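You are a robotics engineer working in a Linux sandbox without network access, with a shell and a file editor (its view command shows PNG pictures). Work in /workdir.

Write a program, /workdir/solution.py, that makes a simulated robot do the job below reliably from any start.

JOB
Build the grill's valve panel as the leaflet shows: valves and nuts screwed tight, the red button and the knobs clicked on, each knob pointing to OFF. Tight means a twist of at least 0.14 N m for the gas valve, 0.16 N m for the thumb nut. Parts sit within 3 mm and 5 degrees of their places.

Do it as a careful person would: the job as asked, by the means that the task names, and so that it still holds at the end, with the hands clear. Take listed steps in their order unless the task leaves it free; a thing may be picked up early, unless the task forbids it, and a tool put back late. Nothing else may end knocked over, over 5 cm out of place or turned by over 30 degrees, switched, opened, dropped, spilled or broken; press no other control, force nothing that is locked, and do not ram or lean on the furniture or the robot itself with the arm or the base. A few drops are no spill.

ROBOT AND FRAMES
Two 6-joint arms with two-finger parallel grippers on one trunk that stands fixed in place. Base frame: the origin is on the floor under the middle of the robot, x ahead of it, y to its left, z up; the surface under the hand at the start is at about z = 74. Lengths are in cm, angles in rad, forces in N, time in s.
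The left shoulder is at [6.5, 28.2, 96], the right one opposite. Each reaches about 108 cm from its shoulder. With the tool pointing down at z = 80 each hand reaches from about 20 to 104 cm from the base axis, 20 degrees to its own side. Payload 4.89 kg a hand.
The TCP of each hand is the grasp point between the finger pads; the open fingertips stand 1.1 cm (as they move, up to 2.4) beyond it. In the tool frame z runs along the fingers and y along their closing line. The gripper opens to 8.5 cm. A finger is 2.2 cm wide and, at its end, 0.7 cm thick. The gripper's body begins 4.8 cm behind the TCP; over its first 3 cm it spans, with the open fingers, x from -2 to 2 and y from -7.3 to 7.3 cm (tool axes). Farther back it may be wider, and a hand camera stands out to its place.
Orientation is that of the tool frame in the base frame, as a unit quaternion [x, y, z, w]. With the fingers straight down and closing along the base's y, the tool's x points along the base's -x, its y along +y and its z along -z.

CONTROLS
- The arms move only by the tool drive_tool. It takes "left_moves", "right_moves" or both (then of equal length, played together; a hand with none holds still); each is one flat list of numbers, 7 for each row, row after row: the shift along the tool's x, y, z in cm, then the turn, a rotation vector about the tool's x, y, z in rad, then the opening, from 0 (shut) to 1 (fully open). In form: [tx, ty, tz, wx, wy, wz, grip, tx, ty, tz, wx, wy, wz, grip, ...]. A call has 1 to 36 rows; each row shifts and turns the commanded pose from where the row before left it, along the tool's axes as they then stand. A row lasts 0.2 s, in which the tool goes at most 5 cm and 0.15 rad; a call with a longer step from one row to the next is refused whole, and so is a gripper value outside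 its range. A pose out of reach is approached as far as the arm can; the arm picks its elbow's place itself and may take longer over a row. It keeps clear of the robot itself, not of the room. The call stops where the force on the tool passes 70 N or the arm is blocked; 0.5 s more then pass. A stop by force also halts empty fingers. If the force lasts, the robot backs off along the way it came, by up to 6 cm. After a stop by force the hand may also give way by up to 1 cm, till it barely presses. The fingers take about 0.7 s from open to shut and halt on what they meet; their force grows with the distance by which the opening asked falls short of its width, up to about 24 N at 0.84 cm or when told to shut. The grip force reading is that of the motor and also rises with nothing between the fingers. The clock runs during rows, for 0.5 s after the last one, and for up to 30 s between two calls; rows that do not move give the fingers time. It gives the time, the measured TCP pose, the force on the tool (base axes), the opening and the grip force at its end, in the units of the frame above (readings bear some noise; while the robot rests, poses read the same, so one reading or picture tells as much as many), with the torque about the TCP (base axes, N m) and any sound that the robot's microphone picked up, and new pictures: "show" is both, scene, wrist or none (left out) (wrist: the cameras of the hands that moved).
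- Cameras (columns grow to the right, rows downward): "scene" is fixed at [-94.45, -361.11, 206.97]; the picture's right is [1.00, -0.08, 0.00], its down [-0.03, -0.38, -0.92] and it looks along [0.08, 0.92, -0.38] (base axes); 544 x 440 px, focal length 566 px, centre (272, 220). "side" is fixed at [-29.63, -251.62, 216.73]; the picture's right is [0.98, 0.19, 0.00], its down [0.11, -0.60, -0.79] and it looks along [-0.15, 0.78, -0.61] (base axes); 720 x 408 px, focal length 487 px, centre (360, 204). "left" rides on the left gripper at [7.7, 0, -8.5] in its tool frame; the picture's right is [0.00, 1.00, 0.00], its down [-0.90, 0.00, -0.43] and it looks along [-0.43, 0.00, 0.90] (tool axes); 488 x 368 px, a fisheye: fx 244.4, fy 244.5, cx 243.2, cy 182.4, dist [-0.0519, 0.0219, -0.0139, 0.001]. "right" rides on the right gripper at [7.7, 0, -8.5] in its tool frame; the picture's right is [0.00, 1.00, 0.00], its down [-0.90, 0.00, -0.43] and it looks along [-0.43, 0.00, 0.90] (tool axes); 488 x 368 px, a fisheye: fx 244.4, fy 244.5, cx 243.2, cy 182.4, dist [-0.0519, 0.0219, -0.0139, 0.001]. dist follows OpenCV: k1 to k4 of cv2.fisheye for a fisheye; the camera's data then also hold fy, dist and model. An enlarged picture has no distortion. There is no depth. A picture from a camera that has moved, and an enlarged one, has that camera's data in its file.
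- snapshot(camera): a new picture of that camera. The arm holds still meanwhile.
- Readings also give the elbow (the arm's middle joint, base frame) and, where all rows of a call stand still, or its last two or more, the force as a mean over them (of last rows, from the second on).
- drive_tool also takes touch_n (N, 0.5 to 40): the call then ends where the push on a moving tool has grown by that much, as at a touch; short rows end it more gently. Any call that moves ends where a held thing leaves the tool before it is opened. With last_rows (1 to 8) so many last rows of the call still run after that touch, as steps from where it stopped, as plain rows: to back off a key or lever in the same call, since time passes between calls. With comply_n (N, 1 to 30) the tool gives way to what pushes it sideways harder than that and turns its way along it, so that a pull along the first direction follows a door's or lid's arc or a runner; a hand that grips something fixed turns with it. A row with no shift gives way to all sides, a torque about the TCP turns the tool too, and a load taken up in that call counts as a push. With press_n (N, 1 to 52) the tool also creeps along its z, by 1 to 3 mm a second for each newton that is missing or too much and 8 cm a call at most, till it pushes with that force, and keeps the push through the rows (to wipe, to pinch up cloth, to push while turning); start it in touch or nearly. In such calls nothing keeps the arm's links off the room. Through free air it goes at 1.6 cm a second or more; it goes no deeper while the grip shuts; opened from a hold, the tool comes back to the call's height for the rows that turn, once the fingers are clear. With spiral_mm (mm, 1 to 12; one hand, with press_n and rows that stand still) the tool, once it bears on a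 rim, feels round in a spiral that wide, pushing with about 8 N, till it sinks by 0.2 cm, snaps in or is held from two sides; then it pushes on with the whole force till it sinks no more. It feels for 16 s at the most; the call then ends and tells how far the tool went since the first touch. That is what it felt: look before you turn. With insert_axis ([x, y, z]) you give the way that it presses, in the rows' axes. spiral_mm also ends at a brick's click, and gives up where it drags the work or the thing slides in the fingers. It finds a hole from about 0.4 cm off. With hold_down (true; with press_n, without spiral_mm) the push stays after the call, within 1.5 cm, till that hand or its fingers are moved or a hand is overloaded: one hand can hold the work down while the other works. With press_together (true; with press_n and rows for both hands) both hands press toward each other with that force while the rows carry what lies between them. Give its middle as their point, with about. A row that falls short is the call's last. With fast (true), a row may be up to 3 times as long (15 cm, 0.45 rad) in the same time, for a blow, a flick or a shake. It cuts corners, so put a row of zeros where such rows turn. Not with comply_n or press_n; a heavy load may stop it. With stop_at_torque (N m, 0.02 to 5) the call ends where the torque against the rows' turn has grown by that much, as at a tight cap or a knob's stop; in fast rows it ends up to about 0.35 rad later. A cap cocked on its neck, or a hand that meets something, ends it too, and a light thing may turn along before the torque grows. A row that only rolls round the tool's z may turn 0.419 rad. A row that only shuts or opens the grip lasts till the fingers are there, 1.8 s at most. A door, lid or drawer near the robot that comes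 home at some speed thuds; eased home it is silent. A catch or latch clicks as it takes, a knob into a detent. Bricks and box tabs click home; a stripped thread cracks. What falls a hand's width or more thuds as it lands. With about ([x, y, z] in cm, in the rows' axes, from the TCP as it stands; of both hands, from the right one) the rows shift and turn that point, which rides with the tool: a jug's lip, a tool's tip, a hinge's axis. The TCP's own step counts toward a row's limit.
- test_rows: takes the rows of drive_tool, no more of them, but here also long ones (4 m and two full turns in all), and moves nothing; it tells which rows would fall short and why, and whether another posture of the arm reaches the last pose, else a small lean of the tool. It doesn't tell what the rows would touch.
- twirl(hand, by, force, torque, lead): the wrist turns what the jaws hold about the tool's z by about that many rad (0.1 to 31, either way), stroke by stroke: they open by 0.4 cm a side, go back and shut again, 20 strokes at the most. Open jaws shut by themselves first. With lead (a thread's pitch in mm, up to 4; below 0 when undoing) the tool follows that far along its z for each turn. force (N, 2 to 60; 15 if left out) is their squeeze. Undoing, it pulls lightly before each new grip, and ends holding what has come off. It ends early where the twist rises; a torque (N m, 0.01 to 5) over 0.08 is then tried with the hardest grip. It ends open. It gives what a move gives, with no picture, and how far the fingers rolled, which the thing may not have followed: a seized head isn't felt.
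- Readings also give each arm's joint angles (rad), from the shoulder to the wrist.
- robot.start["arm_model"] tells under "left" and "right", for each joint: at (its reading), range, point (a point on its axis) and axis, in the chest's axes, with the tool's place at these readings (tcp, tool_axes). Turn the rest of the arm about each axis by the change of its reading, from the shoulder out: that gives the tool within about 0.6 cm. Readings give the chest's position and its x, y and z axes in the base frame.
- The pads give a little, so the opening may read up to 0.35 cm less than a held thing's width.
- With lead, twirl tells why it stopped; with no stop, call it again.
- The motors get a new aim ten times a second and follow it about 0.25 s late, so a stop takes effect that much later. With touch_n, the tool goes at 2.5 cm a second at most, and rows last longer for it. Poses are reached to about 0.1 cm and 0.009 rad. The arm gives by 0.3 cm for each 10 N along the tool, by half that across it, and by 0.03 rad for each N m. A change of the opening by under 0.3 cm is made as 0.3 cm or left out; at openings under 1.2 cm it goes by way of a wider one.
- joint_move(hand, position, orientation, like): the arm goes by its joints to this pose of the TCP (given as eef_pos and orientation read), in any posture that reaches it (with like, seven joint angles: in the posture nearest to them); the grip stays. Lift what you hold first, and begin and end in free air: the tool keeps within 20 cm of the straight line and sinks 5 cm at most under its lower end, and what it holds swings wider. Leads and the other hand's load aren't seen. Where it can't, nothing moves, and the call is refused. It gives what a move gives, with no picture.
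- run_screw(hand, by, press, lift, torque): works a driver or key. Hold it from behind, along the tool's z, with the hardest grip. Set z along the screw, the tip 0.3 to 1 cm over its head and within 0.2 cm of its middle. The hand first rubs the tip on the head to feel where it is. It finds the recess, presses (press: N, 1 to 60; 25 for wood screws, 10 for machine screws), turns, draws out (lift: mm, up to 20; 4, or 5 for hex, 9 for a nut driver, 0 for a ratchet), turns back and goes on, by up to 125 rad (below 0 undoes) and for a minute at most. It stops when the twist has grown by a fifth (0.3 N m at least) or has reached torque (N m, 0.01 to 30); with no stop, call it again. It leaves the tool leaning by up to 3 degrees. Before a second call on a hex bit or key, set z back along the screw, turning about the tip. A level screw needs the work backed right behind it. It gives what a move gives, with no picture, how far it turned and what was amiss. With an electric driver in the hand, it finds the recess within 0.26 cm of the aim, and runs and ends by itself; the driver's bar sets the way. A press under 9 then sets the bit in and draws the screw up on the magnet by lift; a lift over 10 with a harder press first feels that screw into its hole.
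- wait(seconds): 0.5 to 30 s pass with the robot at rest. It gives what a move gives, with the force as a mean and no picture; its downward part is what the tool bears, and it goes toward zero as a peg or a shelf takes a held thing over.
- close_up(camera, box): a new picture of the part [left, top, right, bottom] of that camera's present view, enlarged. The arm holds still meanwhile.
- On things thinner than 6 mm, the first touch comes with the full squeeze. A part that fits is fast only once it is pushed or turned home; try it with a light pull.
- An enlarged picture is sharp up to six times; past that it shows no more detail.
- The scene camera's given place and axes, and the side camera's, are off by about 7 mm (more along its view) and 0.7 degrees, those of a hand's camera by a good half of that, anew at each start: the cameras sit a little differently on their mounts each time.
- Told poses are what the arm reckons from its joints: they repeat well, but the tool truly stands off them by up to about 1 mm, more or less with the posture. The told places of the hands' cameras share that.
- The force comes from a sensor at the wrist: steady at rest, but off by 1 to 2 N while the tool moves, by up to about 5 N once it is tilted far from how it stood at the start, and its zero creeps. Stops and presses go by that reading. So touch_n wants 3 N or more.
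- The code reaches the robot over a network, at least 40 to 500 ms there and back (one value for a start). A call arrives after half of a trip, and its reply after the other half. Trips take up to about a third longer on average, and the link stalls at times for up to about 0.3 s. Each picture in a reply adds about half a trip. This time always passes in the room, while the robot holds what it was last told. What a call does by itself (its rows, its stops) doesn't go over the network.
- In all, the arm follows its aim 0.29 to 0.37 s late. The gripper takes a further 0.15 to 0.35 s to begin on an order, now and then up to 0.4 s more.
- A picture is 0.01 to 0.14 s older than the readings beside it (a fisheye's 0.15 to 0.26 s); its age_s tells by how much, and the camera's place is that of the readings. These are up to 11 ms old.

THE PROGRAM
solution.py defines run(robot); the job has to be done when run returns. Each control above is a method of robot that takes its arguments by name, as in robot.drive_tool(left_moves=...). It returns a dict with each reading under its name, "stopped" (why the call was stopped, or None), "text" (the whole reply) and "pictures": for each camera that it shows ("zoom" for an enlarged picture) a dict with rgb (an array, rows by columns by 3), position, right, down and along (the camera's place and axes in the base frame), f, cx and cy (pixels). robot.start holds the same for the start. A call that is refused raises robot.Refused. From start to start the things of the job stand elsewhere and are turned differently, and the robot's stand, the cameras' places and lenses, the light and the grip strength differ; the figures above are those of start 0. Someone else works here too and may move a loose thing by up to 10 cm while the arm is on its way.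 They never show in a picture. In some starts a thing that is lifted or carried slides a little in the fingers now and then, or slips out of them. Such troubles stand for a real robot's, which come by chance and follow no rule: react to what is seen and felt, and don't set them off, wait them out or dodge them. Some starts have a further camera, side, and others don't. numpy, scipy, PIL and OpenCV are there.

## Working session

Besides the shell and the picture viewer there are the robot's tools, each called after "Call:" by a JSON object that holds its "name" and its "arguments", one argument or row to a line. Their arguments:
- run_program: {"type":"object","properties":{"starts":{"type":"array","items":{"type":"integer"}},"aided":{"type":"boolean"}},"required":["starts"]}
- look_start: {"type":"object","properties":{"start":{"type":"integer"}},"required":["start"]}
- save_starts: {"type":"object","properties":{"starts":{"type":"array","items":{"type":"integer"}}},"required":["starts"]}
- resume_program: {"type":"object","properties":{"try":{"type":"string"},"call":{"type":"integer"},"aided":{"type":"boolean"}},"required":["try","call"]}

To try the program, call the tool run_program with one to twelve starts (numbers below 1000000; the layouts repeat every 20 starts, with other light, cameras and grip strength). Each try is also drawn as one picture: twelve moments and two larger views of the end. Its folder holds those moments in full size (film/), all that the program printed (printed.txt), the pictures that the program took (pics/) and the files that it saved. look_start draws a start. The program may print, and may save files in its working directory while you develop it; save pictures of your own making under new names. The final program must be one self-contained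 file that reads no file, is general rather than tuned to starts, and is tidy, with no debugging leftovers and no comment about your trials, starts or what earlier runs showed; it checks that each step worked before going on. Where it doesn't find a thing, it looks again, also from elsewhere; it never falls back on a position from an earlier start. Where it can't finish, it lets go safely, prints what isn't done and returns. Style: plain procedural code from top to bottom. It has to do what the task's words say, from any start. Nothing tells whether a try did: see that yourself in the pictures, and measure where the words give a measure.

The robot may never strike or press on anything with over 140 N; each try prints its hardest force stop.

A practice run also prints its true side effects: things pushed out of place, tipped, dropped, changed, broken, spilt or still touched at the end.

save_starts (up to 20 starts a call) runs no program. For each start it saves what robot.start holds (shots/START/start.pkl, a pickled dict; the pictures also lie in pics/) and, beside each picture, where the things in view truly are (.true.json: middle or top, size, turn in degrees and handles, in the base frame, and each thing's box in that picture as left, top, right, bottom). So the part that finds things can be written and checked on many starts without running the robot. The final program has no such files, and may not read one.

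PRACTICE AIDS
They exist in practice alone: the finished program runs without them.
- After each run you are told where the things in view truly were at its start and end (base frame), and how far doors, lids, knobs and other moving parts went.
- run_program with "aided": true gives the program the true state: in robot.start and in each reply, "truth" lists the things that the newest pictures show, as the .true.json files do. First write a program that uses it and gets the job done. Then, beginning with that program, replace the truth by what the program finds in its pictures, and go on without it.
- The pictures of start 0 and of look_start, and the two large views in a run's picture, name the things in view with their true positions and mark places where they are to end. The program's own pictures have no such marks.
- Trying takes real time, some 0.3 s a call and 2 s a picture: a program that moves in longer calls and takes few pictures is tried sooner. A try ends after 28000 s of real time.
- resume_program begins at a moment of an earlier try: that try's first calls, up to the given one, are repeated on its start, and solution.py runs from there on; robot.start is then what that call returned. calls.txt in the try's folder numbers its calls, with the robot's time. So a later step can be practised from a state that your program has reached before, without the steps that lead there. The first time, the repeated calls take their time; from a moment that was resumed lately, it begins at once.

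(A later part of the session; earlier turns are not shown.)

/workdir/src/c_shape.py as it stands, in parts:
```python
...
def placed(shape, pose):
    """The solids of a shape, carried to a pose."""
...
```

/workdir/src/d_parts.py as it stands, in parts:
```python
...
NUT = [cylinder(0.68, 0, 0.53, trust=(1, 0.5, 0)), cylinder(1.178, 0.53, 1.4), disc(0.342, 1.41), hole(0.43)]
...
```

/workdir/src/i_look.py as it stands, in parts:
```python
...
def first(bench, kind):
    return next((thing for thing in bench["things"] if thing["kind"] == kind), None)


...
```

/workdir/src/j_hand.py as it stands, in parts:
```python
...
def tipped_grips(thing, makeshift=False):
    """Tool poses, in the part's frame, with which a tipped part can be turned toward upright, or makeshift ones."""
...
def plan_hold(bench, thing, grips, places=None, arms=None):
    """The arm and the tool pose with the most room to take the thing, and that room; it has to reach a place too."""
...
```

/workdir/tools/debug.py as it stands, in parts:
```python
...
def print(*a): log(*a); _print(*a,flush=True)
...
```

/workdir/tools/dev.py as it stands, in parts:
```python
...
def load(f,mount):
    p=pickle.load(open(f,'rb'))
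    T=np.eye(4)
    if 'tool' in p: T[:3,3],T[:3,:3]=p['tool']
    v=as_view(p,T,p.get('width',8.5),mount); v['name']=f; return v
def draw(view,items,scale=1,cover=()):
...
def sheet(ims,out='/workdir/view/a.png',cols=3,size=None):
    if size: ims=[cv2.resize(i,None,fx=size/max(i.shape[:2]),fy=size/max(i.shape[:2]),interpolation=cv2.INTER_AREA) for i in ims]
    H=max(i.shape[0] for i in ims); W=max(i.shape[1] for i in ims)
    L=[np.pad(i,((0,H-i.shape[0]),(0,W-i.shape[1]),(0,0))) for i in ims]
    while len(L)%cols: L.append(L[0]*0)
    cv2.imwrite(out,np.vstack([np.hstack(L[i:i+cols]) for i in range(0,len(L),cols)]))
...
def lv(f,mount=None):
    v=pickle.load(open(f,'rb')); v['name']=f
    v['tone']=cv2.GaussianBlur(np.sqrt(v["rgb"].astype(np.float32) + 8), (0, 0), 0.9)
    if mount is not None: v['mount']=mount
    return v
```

```bash
cd /workdir; echo == 14; awk '/== mount nut 13.6 00:46:05/,0' runs/021_start14/log.txt | cut -c1-200 | grep -vE "^   (leaflet|board|knob|button)" | grep -E "fit|>>|Try|manif" | head -60; grep -B8 -m2 "Trying again: the right hand" runs/021_start14/log.txt | cut -c1-250; echo == 13;  awk '/== mount valve 4.0 00:38:29/,/Trying/' runs/021_start13/log.txt | cut -c1-230; echo == 4; grep -B6 -E "Trying again: the (knob does|valve is not)" runs/021_start4/log.txt | cut -c1-200;  echo == 7;  grep -B6 -E "Trying again: the fingers met" runs/021_start7/log.txt | cut -c1-200
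```

```text
== 14
   fit nut p250 0.80 [ 40.82 -36.05  73.89] y1.2 t0.0 moved [0.02 0.   0.02] [0. 0. 1.]
   fit nut p251 0.80 [ 59.22 -24.32  84.78] y1.7 t0.6 moved [-0.03  0.04  0.08] [ 0.5 -0.1 -0. ]
   fit nut p251 0.79 [ 59.21 -24.33  84.79] y1.7 t0.2 moved [-0.01 -0.01  0.01] [ 0. -0. -0.]
>> hold nut right [-0.02  0.01 -2.63] y-0.2 t0.2 slid [ 0.03  0.02 -0.08]
   fit assembly p251 0.46 [ 57.7  -10.78  73.97] y-88.2 t0.0 moved [ 0.09 -0.    0.05] [0. 0. 0.]
   fit screw p251 0.41 [ 58.15 -24.4   73.97] y-88.2 t0.0 moved [ 0.02 -0.03  0.  ] [ 0.  0. -0.]
   manifold [ 57.52 -10.77  73.98] y-88.1 t0.0 0.79 0.84
   fit nut p260 0.80 [ 59.26 -24.35  84.8 ] y1.8 t0.8 moved [0.   0.03 0.03] [ 0.6 -0.  -0. ]
   fit nut p260 0.80 [ 59.26 -24.36  84.8 ] y1.8 t0.2 moved [-0.   -0.01 -0.  ] [-0. -0. -0.]
>> hold nut right [-0.02  0.03 -2.6 ] y-0.2 t0.2 slid [-0.    0.02 -0.03]
   fit assembly p260 0.50 [ 57.7  -10.78  73.99] y-88.1 t0.0 moved [ 0.18 -0.01  0.02] [ 0.   0.  -0.1]
   fit screw p260 0.43 [ 58.17 -24.41  73.99] y-88.1 t0.0 moved [ 0.03 -0.04  0.  ] [ 0.  0. -0.]
   manifold [ 57.56 -10.76  73.99] y-88.1 t0.0 0.82 0.72
Trying again: the manifold is not where it should be.
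   fit nut p269 0.86 [ 40.41 -31.04 106.37] y-0.4 t0.8 moved [-0.03 -0.01 -0.02] [ 0.6 -0.1 -0. ]
   fit nut p269 0.86 [ 40.41 -31.05 106.37] y-0.4 t0.3 moved [-0.01 -0.01  0.01] [-0.  0. -0.]
>> hold nut right [-0.05  0.01 -2.61] y-0.2 t0.2 slid [ 0.03 -0.02  0.01]
   fit nut p270 0.82 [ 43.33 -31.12  75.96] y0.1 t0.8 moved [ 0.06  0.07 -0.02] [1. 0. 0.]
   fit nut p270 0.81 [ 43.33 -31.15  75.96] y0.2 t0.3 moved [ 0.   -0.02 -0.  ] [-0.  0.  0.]
>> hold nut right [ 0.01  0.06 -2.63] y-0.2 t0.2 slid [-0.06  0.05  0.02]
   fit washer p061 0.80 [54.97 19.6  75.89] y-60.2 t1.5 moved [-0.22  0.43 -0.09] [ 0.4 -1.6 -0. ]
   fit washer p061 0.81 [54.96 19.62 75.92] y-60.1 t0.2 moved [-0.01  0.02  0.03] [-0. -0.  0.]
>> hold washer right [ 0.48 -0.02 -1.66] y173.2 t58.2 slid [-0.31 -0.06 -0.4 ]
   #161 t 404.3 r [54.49 20.21 76.26] y123.4 t58.5 F [-2.8 -2.9  7.7] T [ 0.22 -0.06  0.35] w 2.2
   #162 t 405.4 r [54.5  20.2  76.27] y123.7 t58.4 F [-1.7 -2.7  3.1] T [ 0.24 -0.02  0.36] w 2.2 stopped in row 2 (right hand): TOUCH; 
   #163 t 407.2 r [54.58 20.18 76.27] y123.7 t58.4 F [-1.3 -2.7  1.6] T [0.28 0.02 0.34] w 3.28
   #164 t 409.1 r [54.55 20.2  82.26] y123.4 t58.3 F [-1.7 -2.8  1.8] T [0.3  0.01 0.37] w 3.28
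   #165 t 411.8 r [ 54.48  19.85 104.09] y123.5 t57.8 F [-1.6 -2.4  1.7] T [0.25 0.   0.31] w 3.28 right hand out of reach, approached as far as the arm can: row 7 (row 7: joint 3 at its end (1 is at the shoulder); short by 1.9 cm and 0.0 rad)
Trying again: the right hand stopped short: out of reach.
   #166 t 413.5 l [ 53.08  59.03 106.08] y-0.1 t0.1 F [0.2 0.3 0.3] T [-0.04  0.03  0.  ] w 5.28
   #167 t 414.5 r [ 54.36  19.69 104.95] y123.7 t57.8 F [-1.7 -2.7  1.3] T [ 0.22 -0.02  0.36] w 3.28 right hand out of reach, approached as far as the arm can: row 1 (row 1: joint 3 at its end (1 is at the shoulder); short by 1.0 cm and 0.0 rad)
   #168 t 415.5 r [ 54.39  19.61 105.38] y123.5 t57.8 F [-1.1 -2.9  1.3] T [0.25 0.   0.33] w 3.28 right hand out of reach, approached as far as the arm can: row 1 (row 1: joint 3 at its end (1 is at the shoulder); short by 0.7 cm and 0.0 rad)
Trying again: the right hand stopped short: out of reach.
== 13
== mount valve 4.0 00:38:29
   #481 t 1362.4 r [66.14 -5.12 83.24] y-99.1 t32.6 F [-0.5 -1.8 -0.5] T [ 0.18 -0.05  0.09] w 6.01
   fit valve p174 0.82 [65.72 -7.68 75.2 ] y80.5 t90.0 moved [ 0.02 -0.02  0.1 ] [-0. -0.  0.]
   #483 t 1364.3 r [66.15 -5.12 83.25] y-99.1 t32.6 F [-0.7 -1.5 -0.5] T [ 0.15 -0.07  0.11] w 4.39
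   #484 t 1367.6 r [66.15 -5.09 77.93] y-99.1 t32.6 F [-0.1 -1.5 -0.5] T [0.17 0.01 0.05] w 4.39 stopped in row 13 (right hand): TOUCH; 
Trying again: the fingers met something on their way to the valve.
== 4
   #212 t 667.8 l [46.34 25.41 77.69] y60.2 t57.2 F [-3.3  4.5 -0.5] T [-0.27 -0.26  0.6 ] w 2.96
   #213 t 669.9 l [46.38 25.42 76.72] y60.2 t57.3 F [-3.1  4.2  0.3] T [-0.26 -0.24  0.57] w 2.96 stopped in row 8 (left hand): TOUCH; 
   #214 t 671.6 l [46.38 25.31 76.71] y60.2 t57.3 F [-3.4  4.4  0.2] T [-0.3  -0.23  0.59] w 4.03
   #215 t 673.3 l [46.31 25.39 82.66] y59.8 t57.5 F [-3.6  4.5 -0.4] T [-0.35 -0.22  0.59] w 4.03
   #216 t 678.4 l [45.57 23.94 83.62] y-29.8 t0.2 F [-0.7  1.   0.2] T [-0.15 -0.11  0.  ] w 5.56
   fit valve p071 0.08 [45.68 23.99 74.01] y-119.4 t0.1 moved [ 0.07 -0.01  0.01] [ 0.  -0.   0.5]
Trying again: the valve is not where it should be.
--
   fit assembly p193 0.43 [51.77 -4.11 73.97] y-89.8 t0.0 moved [ 0.11  0.02 -0.08] [0.  0.  3.7]
   fit assembly p193 0.72 [51.91 -4.12 73.9 ] y-88.4 t0.0 moved [ 0.14  0.01 -0.15] [0.  0.  2.5]
   fit assembly p193 0.72 [51.91 -4.12 73.9 ] y-88.4 t0.0 moved [ 0.03  0.01 -0.15] [ 0.   0.  -0.1]
   fit assembly p193 0.72 [51.91 -4.12 73.9 ] y-88.4 t0.0 moved [-0.08  0.01 -0.15] [ 0.   0.  -2.7]
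>> manifold True [ 0.03  0.01 -0.15] -0.1
>> seat knob [ 0.   -0.05  0.12] y4.6 t0.2
Trying again: the knob does not sit in its place.
== 7
== state 02_172 call 172
== mount washer 4.0 00:29:31
   #173 t 394.6 l [46.28 14.67 82.87] y-60.3 t0.3 F [ 0.1 -1.2  0.6] T [0.17 0.03 0.04] w 5.28
   fit washer p071 0.79 [46.62 14.17 73.86] y-1.0 t0.0 moved [-0.    0.01  0.02] [ 0.   0.  -0.5]
   #175 t 396.0 l [46.37 14.69 82.85] y-61.1 t0.3 F [-0.6 -0.9  0.7] T [ 0.12 -0.07  0.03] w 3.68
   #176 t 398.1 l [46.3  14.71 80.05] y-61.1 t0.2 F [ 0.2 -1.1  0.4] T [0.1  0.13 0.04] w 3.68 stopped in row 8 (left hand): TOUCH; 
Trying again: the fingers met something on their way to the washer.
```

```bash
cd /workdir; cat > /tmp/v1.py <<'E'
exec(open('/workdir/tools/dev.py').read())
def state(d,k=-1):
    f=sorted(glob.glob(d+'/state_*.pkl'),key=lambda f:int(f.split('_')[-1][:-4]))[k]; return pickle.load(open(f,'rb'))
if __name__=='__main__':
    b=state('runs/021_start14'); ims=[]
    for n in ('p251','p260'):
        v=lv('runs/021_start14/%s.pkl'%n); F=pickle.load(open('runs/021_start14/%s.fits'%n,'rb'))
        ims+=[v['rgb'][::-1,::-1,::-1].copy(),draw(v,[(b['assembly'],F[2][2])],cover=placed(NUT,F[1][2]))]
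    for d,n in (('13','p174'),('12','p181'),('7','p071'),('4','p071')):
        ims.append(lv('runs/021_start%s/%s.pkl'%(d,n))['rgb'][::-1,::-1,::-1].copy())
    sheet(ims,cols=4,size=450)
    for d,k in (('13',-1),('12',-1)):
        b=state('runs/021_start'+d,k); kind=b['todo'][0][0]; t=first(b,kind)
        print([(o['kind'],o['pose'][:2,3].round(1)) for o in b['things']],len(b['clutter']))
        print(plan_hold(b,t,tipped_grips(t))[2],plan_hold(b,t,tipped_grips(t,True))[2])
E
python3 /tmp/v1.py; grep -E "fit screw" runs/0{17,20,21}_start14/log.txt; awk '/== mount knob -2.4/,/== mount knob 4/' runs/021_start4/log.txt | grep -E "fit knob|>>|Try|mount|snap|fit stem" | cut -c1-200
```

```text
[('manifold', array([57.7, -1.8])), ('plate', array([41.1,  3. ])), ('leaflet', array([78.9,  1.6])), ('board', array([59.7, 22.5])), ('button', array([ 52.6, -25.3])), ('knob', array([ 42.2, -29. ])), ('knob', array([ 46.1, -18.4])), ('knob', array([69.8, -7.3])), ('nut', array([ 39.8, -18.3])), ('nut', array([ 50.8, -30. ])), ('valve', array([65.7, -7.7]))] 17200
-0.5405992021184138 -0.453436990443975
[('manifold', array([62.9, 10.2])), ('leaflet', array([81.2, 18.7])), ('board', array([52. , 28.8])), ('button', array([53.3,  6.2])), ('knob', array([72.7,  5.2])), ('knob', array([ 73.2, -12.9])), ('knob', array([ 75.7, -20.8])), ('nut', array([56.2, -2.5]))] 15368
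-0.47355559727040264 -0.4735555972704022
runs/017_start14/log.txt:   fit screw p063 0.70 [57.17  2.88 73.96] y-89.1 t0.0 moved [0.05 0.04 0.  ] [0. 0. 0.]
runs/017_start14/log.txt:   fit screw p068 0.71 [ 57.71 -24.35  74.21] y-89.1 t0.0 moved [-0.01  0.01  0.  ] [0. 0. 0.]
runs/021_start14/log.txt:   fit screw p145 0.69 [56.94  2.9  74.  ] y-87.9 t0.0 moved [0.04 0.04 0.  ] [0. 0. 0.]
runs/021_start14/log.txt:   fit screw p219 0.70 [ 58.25 -24.25  74.06] y-88.1 t0.0 moved [0.15 0.08 0.  ] [0. 0. 0.]
runs/021_start14/log.txt:   fit screw p228 0.44 [ 58.14 -24.41  73.99] y-88.1 t0.0 moved [ 0.01 -0.03  0.  ] [ 0.  0. -0.]
runs/021_start14/log.txt:   fit screw p251 0.41 [ 58.15 -24.4   73.97] y-88.2 t0.0 moved [ 0.02 -0.03  0.  ] [ 0.  0. -0.]
runs/021_start14/log.txt:   fit screw p260 0.43 [ 58.17 -24.41  73.99] y-88.1 t0.0 moved [ 0.03 -0.04  0.  ] [ 0.  0. -0.]
== mount knob -2.4 00:42:26
   fit knob p174 0.81 [ 32.08 -18.48  74.  ] y-0.5 t0.0 moved [-0.06  0.02 -0.01] [ 0.   0.  -0.2]
   fit knob p174 0.84 [ 32.08 -18.48  74.02] y38.9 t0.0 moved [-0.01 -0.    0.02] [0.  0.  0.4]
>> dropped knob row 10 of 23 [45.4 -7.3 84.5] y-51.1 t0.1
Trying again: dropped the knob.
>> examine knob [ 42.9 -10.5  74. ] -> (array([ 42.9, -10.4,  75.1]), 0) truth [([42.9, -10.4, 75.2], 0)]
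>> examine knob [ 51. -27.  74.] -> (array([ 51. , -27. ,  75.1]), 0) truth [([50.9, -27.1, 75.2], 0)]
== mount knob -2.4 00:43:39
   fit knob p189 0.79 [ 42.91 -10.38  73.98] y-0.4 t0.0 moved [ 0.   -0.01  0.01] [0. 0. 0.]
   fit knob p189 0.82 [ 42.9  -10.38  73.99] y-39.2 t0.0 moved [-0.01  0.    0.02] [0.  0.  0.3]
   fit knob p190 0.83 [52.74 -2.5  85.67] y-88.6 t0.4 moved [ 0.05  0.07 -0.04] [ 0.1 -0.5 -0. ]
   fit knob p190 0.83 [52.73 -2.5  85.66] y-89.0 t0.1 moved [-0.01 -0.   -0.  ] [-0.   0.  -0.5]
>> hold knob right [-0.05  0.05 -3.17] y-45.5 t0.0 slid [0.01 0.07 0.04]
   fit stem p190 0.72 [51.77 -1.71 74.05] y-88.3 t0.0 moved [-0.04  0.03  0.  ] [ 0.  0. -0.]
>> gap knob 0.02
   #590 t 1951.9 r [51.8  -1.81 85.53] y-43.2 t0.2 F [-6.5 -6.9 25.9] T [ 0.22  0.13 -0.12] w 2.96 heard: snap
   fit knob p191 0.77 [51.79 -1.73 82.42] y-84.0 t0.2 moved [-0.02  0.02  0.05] [-0.   0.   4.7]
   fit knob p191 0.78 [51.79 -1.72 82.42] y-83.8 t0.2 moved [-0.    0.    0.01] [ 0.  -0.   0.2]
>> manifold True [ 0.03  0.01 -0.15] -0.1
>> seat knob [ 0.   -0.05  0.12] y4.6 t0.2
Trying again: the knob does not sit in its place.
== mount knob -2.4 00:44:43
   fit knob p202 0.78 [51.79 -1.74 82.4 ] y-83.9 t0.0 moved [-0.09  0.04  0.11] [ 0.   0.  -0.2]
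   fit knob p202 0.78 [51.78 -1.74 82.43] y-83.9 t0.0 moved [-0.01 -0.    0.02] [0. 0. 0.]
>> gap knob 0.14
   fit knob p203 0.79 [51.77 -1.73 82.42] y-84.0 t0.3 moved [-0.05  0.02 -0.01] [0.1 0.  1.9]
   fit knob p203 0.79 [51.77 -1.73 82.42] y-83.9 t0.3 moved [-0. -0.  0.] [0.  0.  0.1]
>> manifold True [-0.09  0.06  0.11] 0.0
>> seat knob [-0.   -0.01  0.02] y4.6 t0.3
== mount knob 4.0 00:45:08
```

View /workdir/view/a.png

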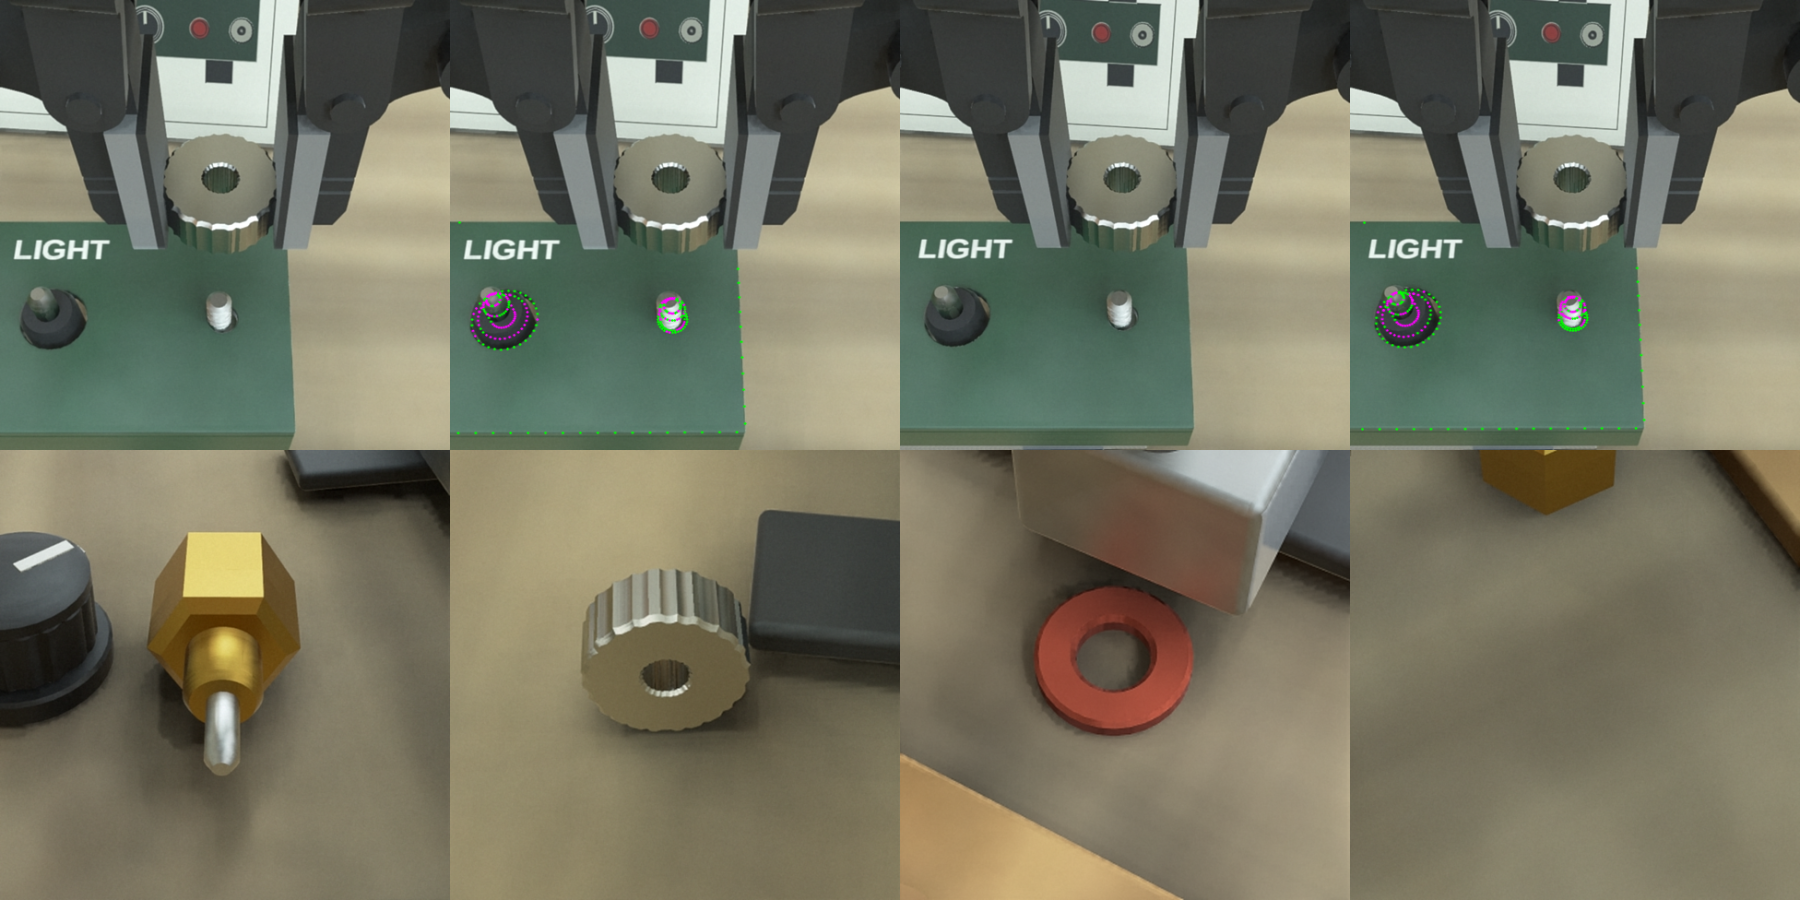

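```bash
cd /workdir; python3 tools/stats.py 021 | cut -c1-400; grep -h ">> seat knob" runs/0{17,19,21}_*/log.txt | awk '{print $(NF-1)}' | tr -d y | sort -n | tr '\n' ' '; echo; awk '/== mount knob -2.4 00:43:39/,/== mount knob 4/' runs/021_start4/log.txt | grep -E "^   #" | cut -c1-200 | grep -vE " 10[56]\.[0-9]* *\]"; grep -h "snap" runs/021_start{4,7}/log.txt | cut -c1-150
```

```text
washer 15 gap [-0.15 -0.01  0.18] xy max 0.09 z [-0.11 -0.01  0.04] tilt max 1.0 
valve 14 gap [0.54 0.56 0.65] xy max 0.04 z [-0.09 -0.03  0.04] tilt max 0.3 
plate 4 gap [-0.05 -0.03  0.02] xy max 0.13 z [-0.05  0.    0.02] tilt max 0.6 yaw max 0.2
nut 6 gap [0.35 0.56 0.72] xy max 0.16 z [-0.08  0.04  0.14] tilt max 0.5 
knob 7 gap [-0.04  0.07  0.17] xy max 0.05 z [0.01 0.04 0.12] tilt max 0.3 yaw max 4.6
button 2 gap [-0.04 -0.04 -0.03] xy max 0.04 z [-0.1  -0.05  0.  ] tilt max 0.3 
stud [0.75 0.76 0.81]; screw [0.41 0.42 0.69]; pin [0.75 0.75 0.76]; stem [0.72 0.72 0.76]; washer [0.3  0.33 0.78]; nut [0.16 0.18 0.32]; button [0.75 0.75 0.77]; 
start14 washer [-0.31 -0.06 -0.4 ] t58; start14 nut [-0.21 -0.05  0.16] t147; start7 knob [-0.04 -0.02 -0.05] t97
-1.0 -0.8 -0.8 -0.8 -0.7 -0.5 -0.5 -0.5 -0.4 -0.3 -0.3 -0.3 -0.3 -0.3 -0.3 -0.2 -0.2 -0.2 -0.2 -0.1 -0.1 -0.1 -0.1 -0.1 -0.1 -0.1 -0.1 -0.0 0.0 0.0 0.0 0.0 0.1 0.1 0.1 0.1 0.1 0.2 0.2 0.2 0.2 0.2 0.3 0.3 0.3 0.4 0.4 0.4 0.4 0.4 0.4 0.4 0.4 0.5 0.7 0.7 0.8 0.8 0.9 1.0 1.1 1.1 1.2 1.4 1.6 4.6 4.6 
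   #578 t 1928.1 r [ 42.9  -10.37  83.53] y-0.3 t0.0 F [-0.1 -2.2 -1.8] T [ 0.29 -0.03 -0.02] w 6.01
   #580 t 1930.2 r [ 42.9  -10.37  83.53] y5.7 t0.0 F [ 0.  -2.1 -1.8] T [ 0.29 -0.01 -0.01] w 4.41
   #581 t 1933.7 r [ 42.94 -10.36  77.1 ] y5.7 t0.0 F [ 0.1 -2.  -1.3] T [ 0.27  0.01 -0.01] w 4.41
   #582 t 1935.3 r [ 42.94 -10.36  77.12] y5.7 t0.0 F [-0.2 -2.1 -1.1] T [ 0.26 -0.02 -0.01] w 2.96
   #583 t 1936.8 r [ 42.92 -10.38  80.05] y5.7 t0.0 F [-0.3 -1.9 -2.4] T [ 0.26 -0.07 -0.02] w 2.96
   #584 t 1940.2 r [52.73 -2.57 88.83] y-43.5 t0.1 F [-0.2 -1.8 -1.9] T [ 0.23 -0.04 -0.01] w 2.96
   #586 t 1942.2 r [51.76 -1.8  87.4 ] y-43.0 t0.1 F [ 0.4 -2.4 -1.9] T [ 0.34  0.03 -0.02] w 2.96
   #587 t 1946.2 r [51.78 -1.78 85.64] y-43.0 t0.1 F [ 0.2 -2.  -0.8] T [0.27 0.03 0.  ] w 2.96 stopped in row 17 (right hand): TOUCH; 
   #588 t 1948.1 r [51.79 -1.76 85.63] y-43.1 t0.2 F [ 0.5 -3.   7.1] T [ 0.24  0.03 -0.01] w 2.96
   #589 t 1950.0 r [51.8  -1.76 85.62] y-43.1 t0.1 F [-2.5 -4.3 12.1] T [0.23 0.11 0.  ] w 2.96
   #590 t 1951.9 r [51.8  -1.81 85.53] y-43.2 t0.2 F [-6.5 -6.9 25.9] T [ 0.22  0.13 -0.12] w 2.96 heard: snap
   #591 t 1953.0 r [51.8  -1.82 85.53] y-43.2 t0.2 F [-2.7 -3.9  8.2] T [ 0.26  0.05 -0.21] w 2.96
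   #592 t 1955.1 r [51.8  -1.82 85.53] y-43.3 t0.2 F [ 0.1 -2.5 -1.7] T [0.33 0.02 0.  ] w 4.03
   #593 t 1956.8 r [51.8  -1.82 89.06] y-42.8 t0.2 F [ 0.4 -2.3 -2.2] T [0.3  0.06 0.  ] w 4.03
   #594 t 1958.1 r [51.8  -1.81 89.58] y-43.3 t0.2 F [-0.3 -2.2 -2.7] T [ 0.29 -0.05 -0.02] w 4.03
   #618 t 2018.5 r [51.79 -1.74 91.88] y6.3 t0.2 F [ 0.4 -2.5 -2.1] T [ 0.34  0.03 -0.01] w 6.01
   #620 t 2020.0 r [51.79 -1.75 91.89] y6.3 t0.2 F [ 0.5 -2.3 -2.1] T [ 0.3   0.05 -0.01] w 4.41
   #621 t 2023.5 r [51.74 -1.73 85.49] y6.3 t0.2 F [ 0.6 -1.8 -1.8] T [0.24 0.09 0.01] w 4.41
   #622 t 2025.4 r [51.74 -1.77 85.5 ] y6.3 t0.3 F [ 0.5 -5.3 -1.4] T [ 0.18 -0.01 -0.01] w 3.0
   #623 t 2026.6 r [51.78 -1.77 85.5 ] y4.8 t0.4 F [ 1.  -1.9 -1.8] T [ 0.22 -0.04 -0.12] w 3.0 stopped in row 3 (right hand): TOUCH; 
   #624 t 2028.5 r [51.77 -1.77 85.5 ] y4.4 t0.2 F [ 1.6 -6.1  6.7] T [0.07 0.02 0.1 ] w 3.0
   #625 t 2029.6 r [51.77 -1.77 85.5 ] y4.4 t0.4 F [-0.2 -5.8  3.2] T [0.2  0.06 0.02] w 3.0
   #626 t 2031.9 r [51.77 -1.78 85.5 ] y4.4 t0.3 F [ 0.  -2.1 -2.4] T [ 0.3  -0.01  0.  ] w 4.07
   #627 t 2033.5 r [51.75 -1.72 89.32] y4.4 t0.3 F [ 0.4 -1.9 -2.6] T [0.25 0.06 0.  ] w 4.07
   #530 t 1806.3 r [51.55  4.57 85.44] y30.6 t0.1 F [-5.2 -6.  25.4] T [ 0.1   0.11 -0.04] w 2.96 heard: snap
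   #590 t 1951.9 r [51.8  -1.81 85.53] y-43.2 t0.2 F [-6.5 -6.9 25.9] T [ 0.22  0.13 -0.12] w 2.96 heard: snap
   #643 t 2065.9 r [51.93 -8.17 85.5 ] y-13.9 t0.7 F [-2.3 -5.2 25.8] T [ 0.27  0.15 -0.03] w 2.96 heard: snap
   #665 t 2118.4 l [ 52.09 -13.66  85.18] y-58.6 t0.4 F [-3.9  1.5 11.2] T [ 0.11 -0.22  0.01] w 1.85 heard: snap
   #571 t 1942.0 l [47.82  7.53 85.44] y-121.3 t0.2 F [-6.8  3.4 27. ] T [ 0.18  0.12 -0.09] w 2.92 heard: snap
   #593 t 1994.4 r [47.77  1.13 85.49] y44.2 t0.3 F [-1.8 -3.3 24.3] T [-0.07  0.18  0.03] w 2.96 heard: snap
   #694 t 2238.4 r [47.76 -5.27 85.45] y119.2 t0.4 F [-3.7 -3.8 27.2] T [-0.18  0.51  0.02] w 2.92 heard: snap
   #711 t 2271.8 r [ 47.68 -10.71  85.05] y43.7 t0.3 F [-1.3 -1.4  7.6] T [-0.06  0.1   0.02] w 1.84 heard: snap
```

```bash
cd /workdir; ls; ls src tools; wc -l src/*.py; cat src/a_head.py src/b_geom.py src/c_shape.py src/d_parts.py
```

```text
pics
runs
shots
solution.py
src
start0
tools
view
src:
a_head.py
b_geom.py
c_shape.py
d_parts.py
e_fit.py
f_find.py
g_arm.py
h_room.py
i_look.py
j_hand.py
k_steps.py

tools:
debug.py
dev.py
dims.py
explib.py
layouts.py
mk.sh
mont.py
sift_cal.py
slip.py
stats.py
sv.py
truth.py
   10 src/a_head.py
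   56 src/b_geom.py
  110 src/c_shape.py
   86 src/d_parts.py
  130 src/e_fit.py
  167 src/f_find.py
  212 src/g_arm.py
   83 src/h_room.py
  151 src/i_look.py
  176 src/j_hand.py
  217 src/k_steps.py
 1398 total
import cv2
import numpy as np
from scipy.spatial import cKDTree
from scipy.spatial.transform import Rotation


class Trouble(Exception):
    """A step did not go as planned."""


# ---------------------------------------------------------------------------
# Poses (4 x 4 matrices, cm)
# ---------------------------------------------------------------------------


def frame(position=(0, 0, 0), turn=(0, 0, 0)):
    """A pose from a position and a rotation vector."""
    pose = np.eye(4)
    pose[:3, :3] = Rotation.from_rotvec(turn).as_matrix()
    pose[:3, 3] = position
    return pose


def upright(position, yaw=0.0):
    return frame(position, (0, 0, yaw))


def inverse(pose):
    return np.linalg.inv(pose)


def carry(pose, points):
    """Points of the pose's own frame, given in the frame around it."""
    return np.asarray(points, float) @ pose[:3, :3].T + pose[:3, 3]


def shifted(pose, shift):
    moved = pose.copy()
    moved[:3, 3] += shift
    return moved


def yaw_of(pose):
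    return np.arctan2(pose[1, 0], pose[0, 0])


def tilt_of(pose):
    return np.arccos(np.clip(pose[2, 2], -1, 1))


def turn_of(pose):
    return Rotation.from_matrix(pose[:3, :3]).as_rotvec()


def wrap(angle):
    return (angle + np.pi) % (2 * np.pi) - np.pi


def norm(vectors):
    return np.linalg.norm(vectors, axis=-1)


def unit(vectors):
    return vectors / (norm(vectors)[..., None] + 1e-12)


# ---------------------------------------------------------------------------
# Shapes: convex solids, with points along their edges
# ---------------------------------------------------------------------------


def solid(low, high, smooth=False, trust=(1, 1, 1), spacing=0.2):
    """A convex solid between two level outlines that run counter-clockwise.

    trust weighs the edges of its bottom, its sides and its top in a fit.
    """
    low, high = np.asarray(low, float), np.asarray(high, float)
    sides = unit(np.cross(np.roll(low, -1, 0) - low, high - low))
    up = np.array([0.0, 0.0, 1.0])
    edges = []
    for i in range(len(low)):
        k = (i + 1) % len(low)
        for start, end, face, sharp, weight in (
                (low[i], low[k], -up, True, trust[0]),
                (low[i], high[i], sides[i - 1], not smooth, trust[1]),
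                (high[i], high[k], up, True, trust[2])):
            count = max(1, round(norm(end - start) / spacing))
            if weight:
                edges += [[*(start + (end - start) * (n + 0.5) / count), *unit(end - start),
                           *sides[i], *face, sharp, weight] for n in range(count)]
    normals = np.vstack([sides, up, -up])
    offsets = np.sum(normals * np.vstack([low, high[0], low[0]]), 1)
    return {"edges": np.reshape(edges, (-1, 14)), "normals": normals, "offsets": offsets,
            "corners": np.vstack([low, high])}


def outline(radius, z, corners=32):
    angles = (np.arange(corners) + 0.5) * 2 * np.pi / corners
    return np.stack([radius * np.cos(angles), radius * np.sin(angles), np.full(corners, z)], 1)


def cylinder(radius, z0, z1, top=None, trust=(1, 1, 1)):
    return solid(outline(radius, z0), outline(top or radius, z1), True, trust)


def disc(radius, z, trust=1):
    """The rim of a hole in a top face."""
    return cylinder(radius, z - 0.001, z, trust=(0, 0, trust))


def hole(radius, trust=1):
    """The rim of a hole in the underside."""
    return cylinder(radius, -0.001, 0, trust=(trust, 0, 0))


def block(x0, x1, y0, y1, z0, z1, trust=(1, 1, 1), spacing=0.4):
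    low, high = ([(x0, y0, z), (x1, y0, z), (x1, y1, z), (x0, y1, z)] for z in (z0, z1))
    return solid(low, high, False, trust, spacing)


def placed(shape, pose):
    """The solids of a shape, carried to a pose."""
    moved = []
    for part in shape:
        edges = part["edges"].copy()
        edges[:, :12] = (edges[:, :12].reshape(-1, 3) @ pose[:3, :3].T).reshape(-1, 12)
        edges[:, :3] += pose[:3, 3]
        normals = part["normals"] @ pose[:3, :3].T
        moved.append({"edges": edges, "normals": normals, "corners": carry(pose, part["corners"]),
                      "offsets": part["offsets"] + normals @ pose[:3, 3]})
    return moved


def row(shape, places):
    """Copies of a shape at places along x."""
    return [part for x in places for part in placed(shape, frame((x, 0, 0)))]


def corners_of(shape, pose):
    return carry(pose, np.vstack([part["corners"] for part in shape]))


def filled(shape):
    """Points that fill a shape."""
    clouds = []
    for part in shape:
        spans = zip(part["corners"].min(0), part["corners"].max(0))
        grid = np.meshgrid(*[np.linspace(low, high, min(40, 2 + int((high - low) / 0.4))) for low, high in spans])
        grid = np.stack(grid, -1).reshape(-1, 3)
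        clouds += [part["corners"], grid[np.all(grid @ part["normals"].T < part["offsets"] + 0.01, 1)]]
    return np.vstack(clouds)


def middle_of(shape, pose):
    volumes = [np.prod(np.ptp(part["corners"], axis=0)) for part in shape]
    return carry(pose, np.average([part["corners"].mean(0) for part in shape], 0, volumes))


def grounded(shape, pose):
    """The pose, shifted so that the shape rests on the level z = 0 with its middle over the origin."""
    return shifted(pose, (*-middle_of(shape, pose)[:2], -corners_of(shape, pose)[:, 2].min()))


def hidden(points, eye, shape):
    """Which points a solid of the shape hides from the eye."""
    covered = np.zeros(len(points), bool)
    for part in shape:
        room = part["offsets"] - 0.012 - points @ part["normals"].T
        rate = (eye - points) @ part["normals"].T
        share = room / np.where(np.abs(rate) < 1e-9, 1e-9, rate)
        enter = np.where(rate < 0, share, 0).max(1)
        leave = np.where(rate >= 0, share, 1).min(1)
        covered |= np.maximum(enter, 0) < np.minimum(leave, 1)
    return covered


# ---------------------------------------------------------------------------
# The parts and the hand. A part's origin is the middle of its underside.
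# ---------------------------------------------------------------------------

TABLE = 74.0

# Along the manifold, and along the plate, whose OFF marks lie toward +y.
STUDS, IGNITER, POSTS = (-8.8, -2.4, 4.0), 9.4, (-13.6, 13.6)


def pin(radius, foot, shoulder, tip, tip_radius):
    """A round pin that narrows from its shoulder to a flat tip."""
    return [cylinder(radius, foot, shoulder, trust=(0.3, 1, 0.3)),
            cylinder(radius, shoulder, tip, top=tip_radius, trust=(0, 0, 1))]


# What the parts go onto, at its height above the manifold's feet.
STUD = [cylinder(0.485, 4.5, 5.55, trust=(0.3, 1, 0)), cylinder(0.4, 5.55, 5.8, trust=(0.3, 1, 1))]
SCREW = pin(0.305, 8.03, 8.63, 8.8, 0.2)
PIN = [disc(0.61, 8.23), *pin(0.305, 8.23, 8.87, 9.13, 0.162)]
STEM = [disc(0.605, 8.4), *pin(0.3, 8.4, 9.48, 9.8, 0.162)]

MANIFOLD = [
    block(-14.5, 14.5, -1.78, 1.78, 0.7, 3.62, trust=(0, 0, 0.15)),
    *row([block(-1.4, 1.4, -5.2, 5.2, 0.1, 0.73, trust=(0, 0, 0.1))], (-11.5, 11.5)),
    *placed([cylinder(0.45, 1.8, 4.4, trust=(0, 0.3, 0.3))], frame((-6.0, 0, 2.25), (-np.pi / 2, 0, 0))),
    *row([cylinder(1.155, 3.7, 4.5), *STUD], STUDS),
    *row([cylinder(0.65, 3.7, 7.7), *SCREW], POSTS),
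    *row([cylinder(0.72, 3.7, 8.0, trust=(1, 1, 0)), cylinder(0.72, 8.0, 8.22, top=0.61, trust=(0, 0.5, 0)), *PIN],
         [IGNITER])]
PLATE = [
    block(-15.3, 15.3, -2.9, 2.9, 0, 1.7, trust=(0, 0, 1)),
    *row([disc(0.82, 1.7)], (*STUDS, IGNITER)),
    *row([disc(0.37, 1.7)], POSTS)]
BOARD = [block(-8.5, 8.5, -2.5, 2.5, 0, 1.0, trust=(0, 0, 1)),
         *row([cylinder(0.9, 1.0, 2.0, trust=(0, 0, 0)), cylinder(0.45, 2.0, 2.6, trust=(0, 0, 0))], (-5.8, 0, 5.8))]
LEAFLET = [solid([(-21, -15.3, 0), (21, -15.3, 0), (21, 4, 0), (-21, 4, 0)],
                 [(-21, -10.4, 26.5), (21, -10.4, 26.5), (21, -10.1, 26.5), (-21, -10.1, 26.5)], spacing=1.0)]
WASHER = [cylinder(1.14, 0, 0.38), disc(0.62, 0.4, trust=0.5)]
VALVE = [
    solid(outline(1.485, 0, 6), outline(1.485, 2.0, 6), spacing=0.15),
    solid(outline(1.485, 2.0, 6), outline(1.2, 2.21, 6), trust=(0, 1, 1), spacing=0.15),
    cylinder(0.735, 2.21, 3.15, trust=(0.5, 1, 0)),
    cylinder(0.735, 3.15, 3.39, top=0.605, trust=(0, 1, 0)),
    *placed(STEM, frame((0, 0, -5.0)))]
NUT = [cylinder(0.68, 0, 0.53, trust=(1, 0.5, 0)), cylinder(1.178, 0.53, 1.4), disc(0.342, 1.41), hole(0.43)]
KNOB = [cylinder(1.8, 0, 0.46), cylinder(1.46, 0.46, 2.2, top=1.51, trust=(0.3, 0.5, 1)),
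        cylinder(1.51, 2.2, 2.37, top=1.3, trust=(0, 1, 0)), hole(0.46, trust=2)]
POINTER = [block(-0.173, 0.173, 0.1, 1.31, 2.37, 2.38, trust=(0, 0, 1), spacing=0.08)]
BUTTON = [cylinder(0.956, 0, 1.54), cylinder(0.956, 1.54, 1.8, top=0.7, trust=(0, 1, 0.3)),
          disc(0.96, 1.05, trust=0.7), hole(0.47, trust=2)]

# What each part goes onto, and the height of its underside once it is home.
SEATS = {"washer": (STUD, 4.53), "valve": (STUD, 4.98), "plate": (STEM, 6.33),
         "nut": (SCREW, 8.03), "knob": (STEM, 8.4), "button": (PIN, 8.4)}
SHAPES = {"manifold": MANIFOLD, "plate": PLATE, "leaflet": LEAFLET, "board": BOARD,
          "washer": WASHER, "valve": VALVE, "nut": NUT, "knob": KNOB, "button": BUTTON}


def finger_tip(width):
    """How far the fingertips stand beyond the TCP at this opening."""
    return np.interp(width, (1.8, 3.0, 4.2, 5.8, 6.8, 8.5), (2.44, 2.39, 2.23, 1.96, 1.71, 1.1))


def finger_shape(width):
    """What hides things from the hand's camera, with a margin, in the tool frame."""
    tip, side, unseen = finger_tip(width), width / 2, (0, 0, 0)
    finger = [block(-1.2, 1.2, side - 0.08, side + 1.0, tip - 4, tip + 0.08, unseen),
              block(-1.6, 1.6, side + 0.3, side + 2.5, tip - 6, tip - 1.8, unseen)]
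    return [*finger, *placed(finger, upright((0, 0, 0), np.pi)), block(-2.1, 2.1, -7.3, 7.3, -9, -4.6, unseen)]


def hand_balls(width):
    """Balls (x, y, z, radius) that fill the hand, in the tool frame."""
    tip = finger_tip(width)
    finger = ((0.38, 0.4, 0.42, 0.7), (0.38, 0.4, 0.42, 0), (0.62, 1.2, 0.65, 0.5),
              (0.7, 2.2, 0.72, 0.45), (0.78, 3.3, 0.8, 0.5), (2.0, 5.0, 1.35, 0.6))
    balls = [(i * x, k * (width / 2 + y), tip - back, radius)
             for y, back, radius, x in finger for i in (-1, 1) for k in (-1, 1)]
    palm = [(0, y, -6.8, 2.1) for y in (-5.2, -2.6, 0, 2.6, 5.2)]
    body = [(0, 0, -10.5, 3.9), (0, 0, -14, 3.9), (0, 0, -18, 4.2), (0, 0, -24.2, 6)]
    cable = [(-4.3, 0, -9.2, 1.4), (-4.3, 0, -11.2, 1.4)]
    camera = [(8.2, -0.8, -9.8, 2.1), (8.2, 0.8, -9.8, 2.1), (5.2, 0, -11.5, 1.8)]
    return np.array(balls + palm + body + cable + camera)
```

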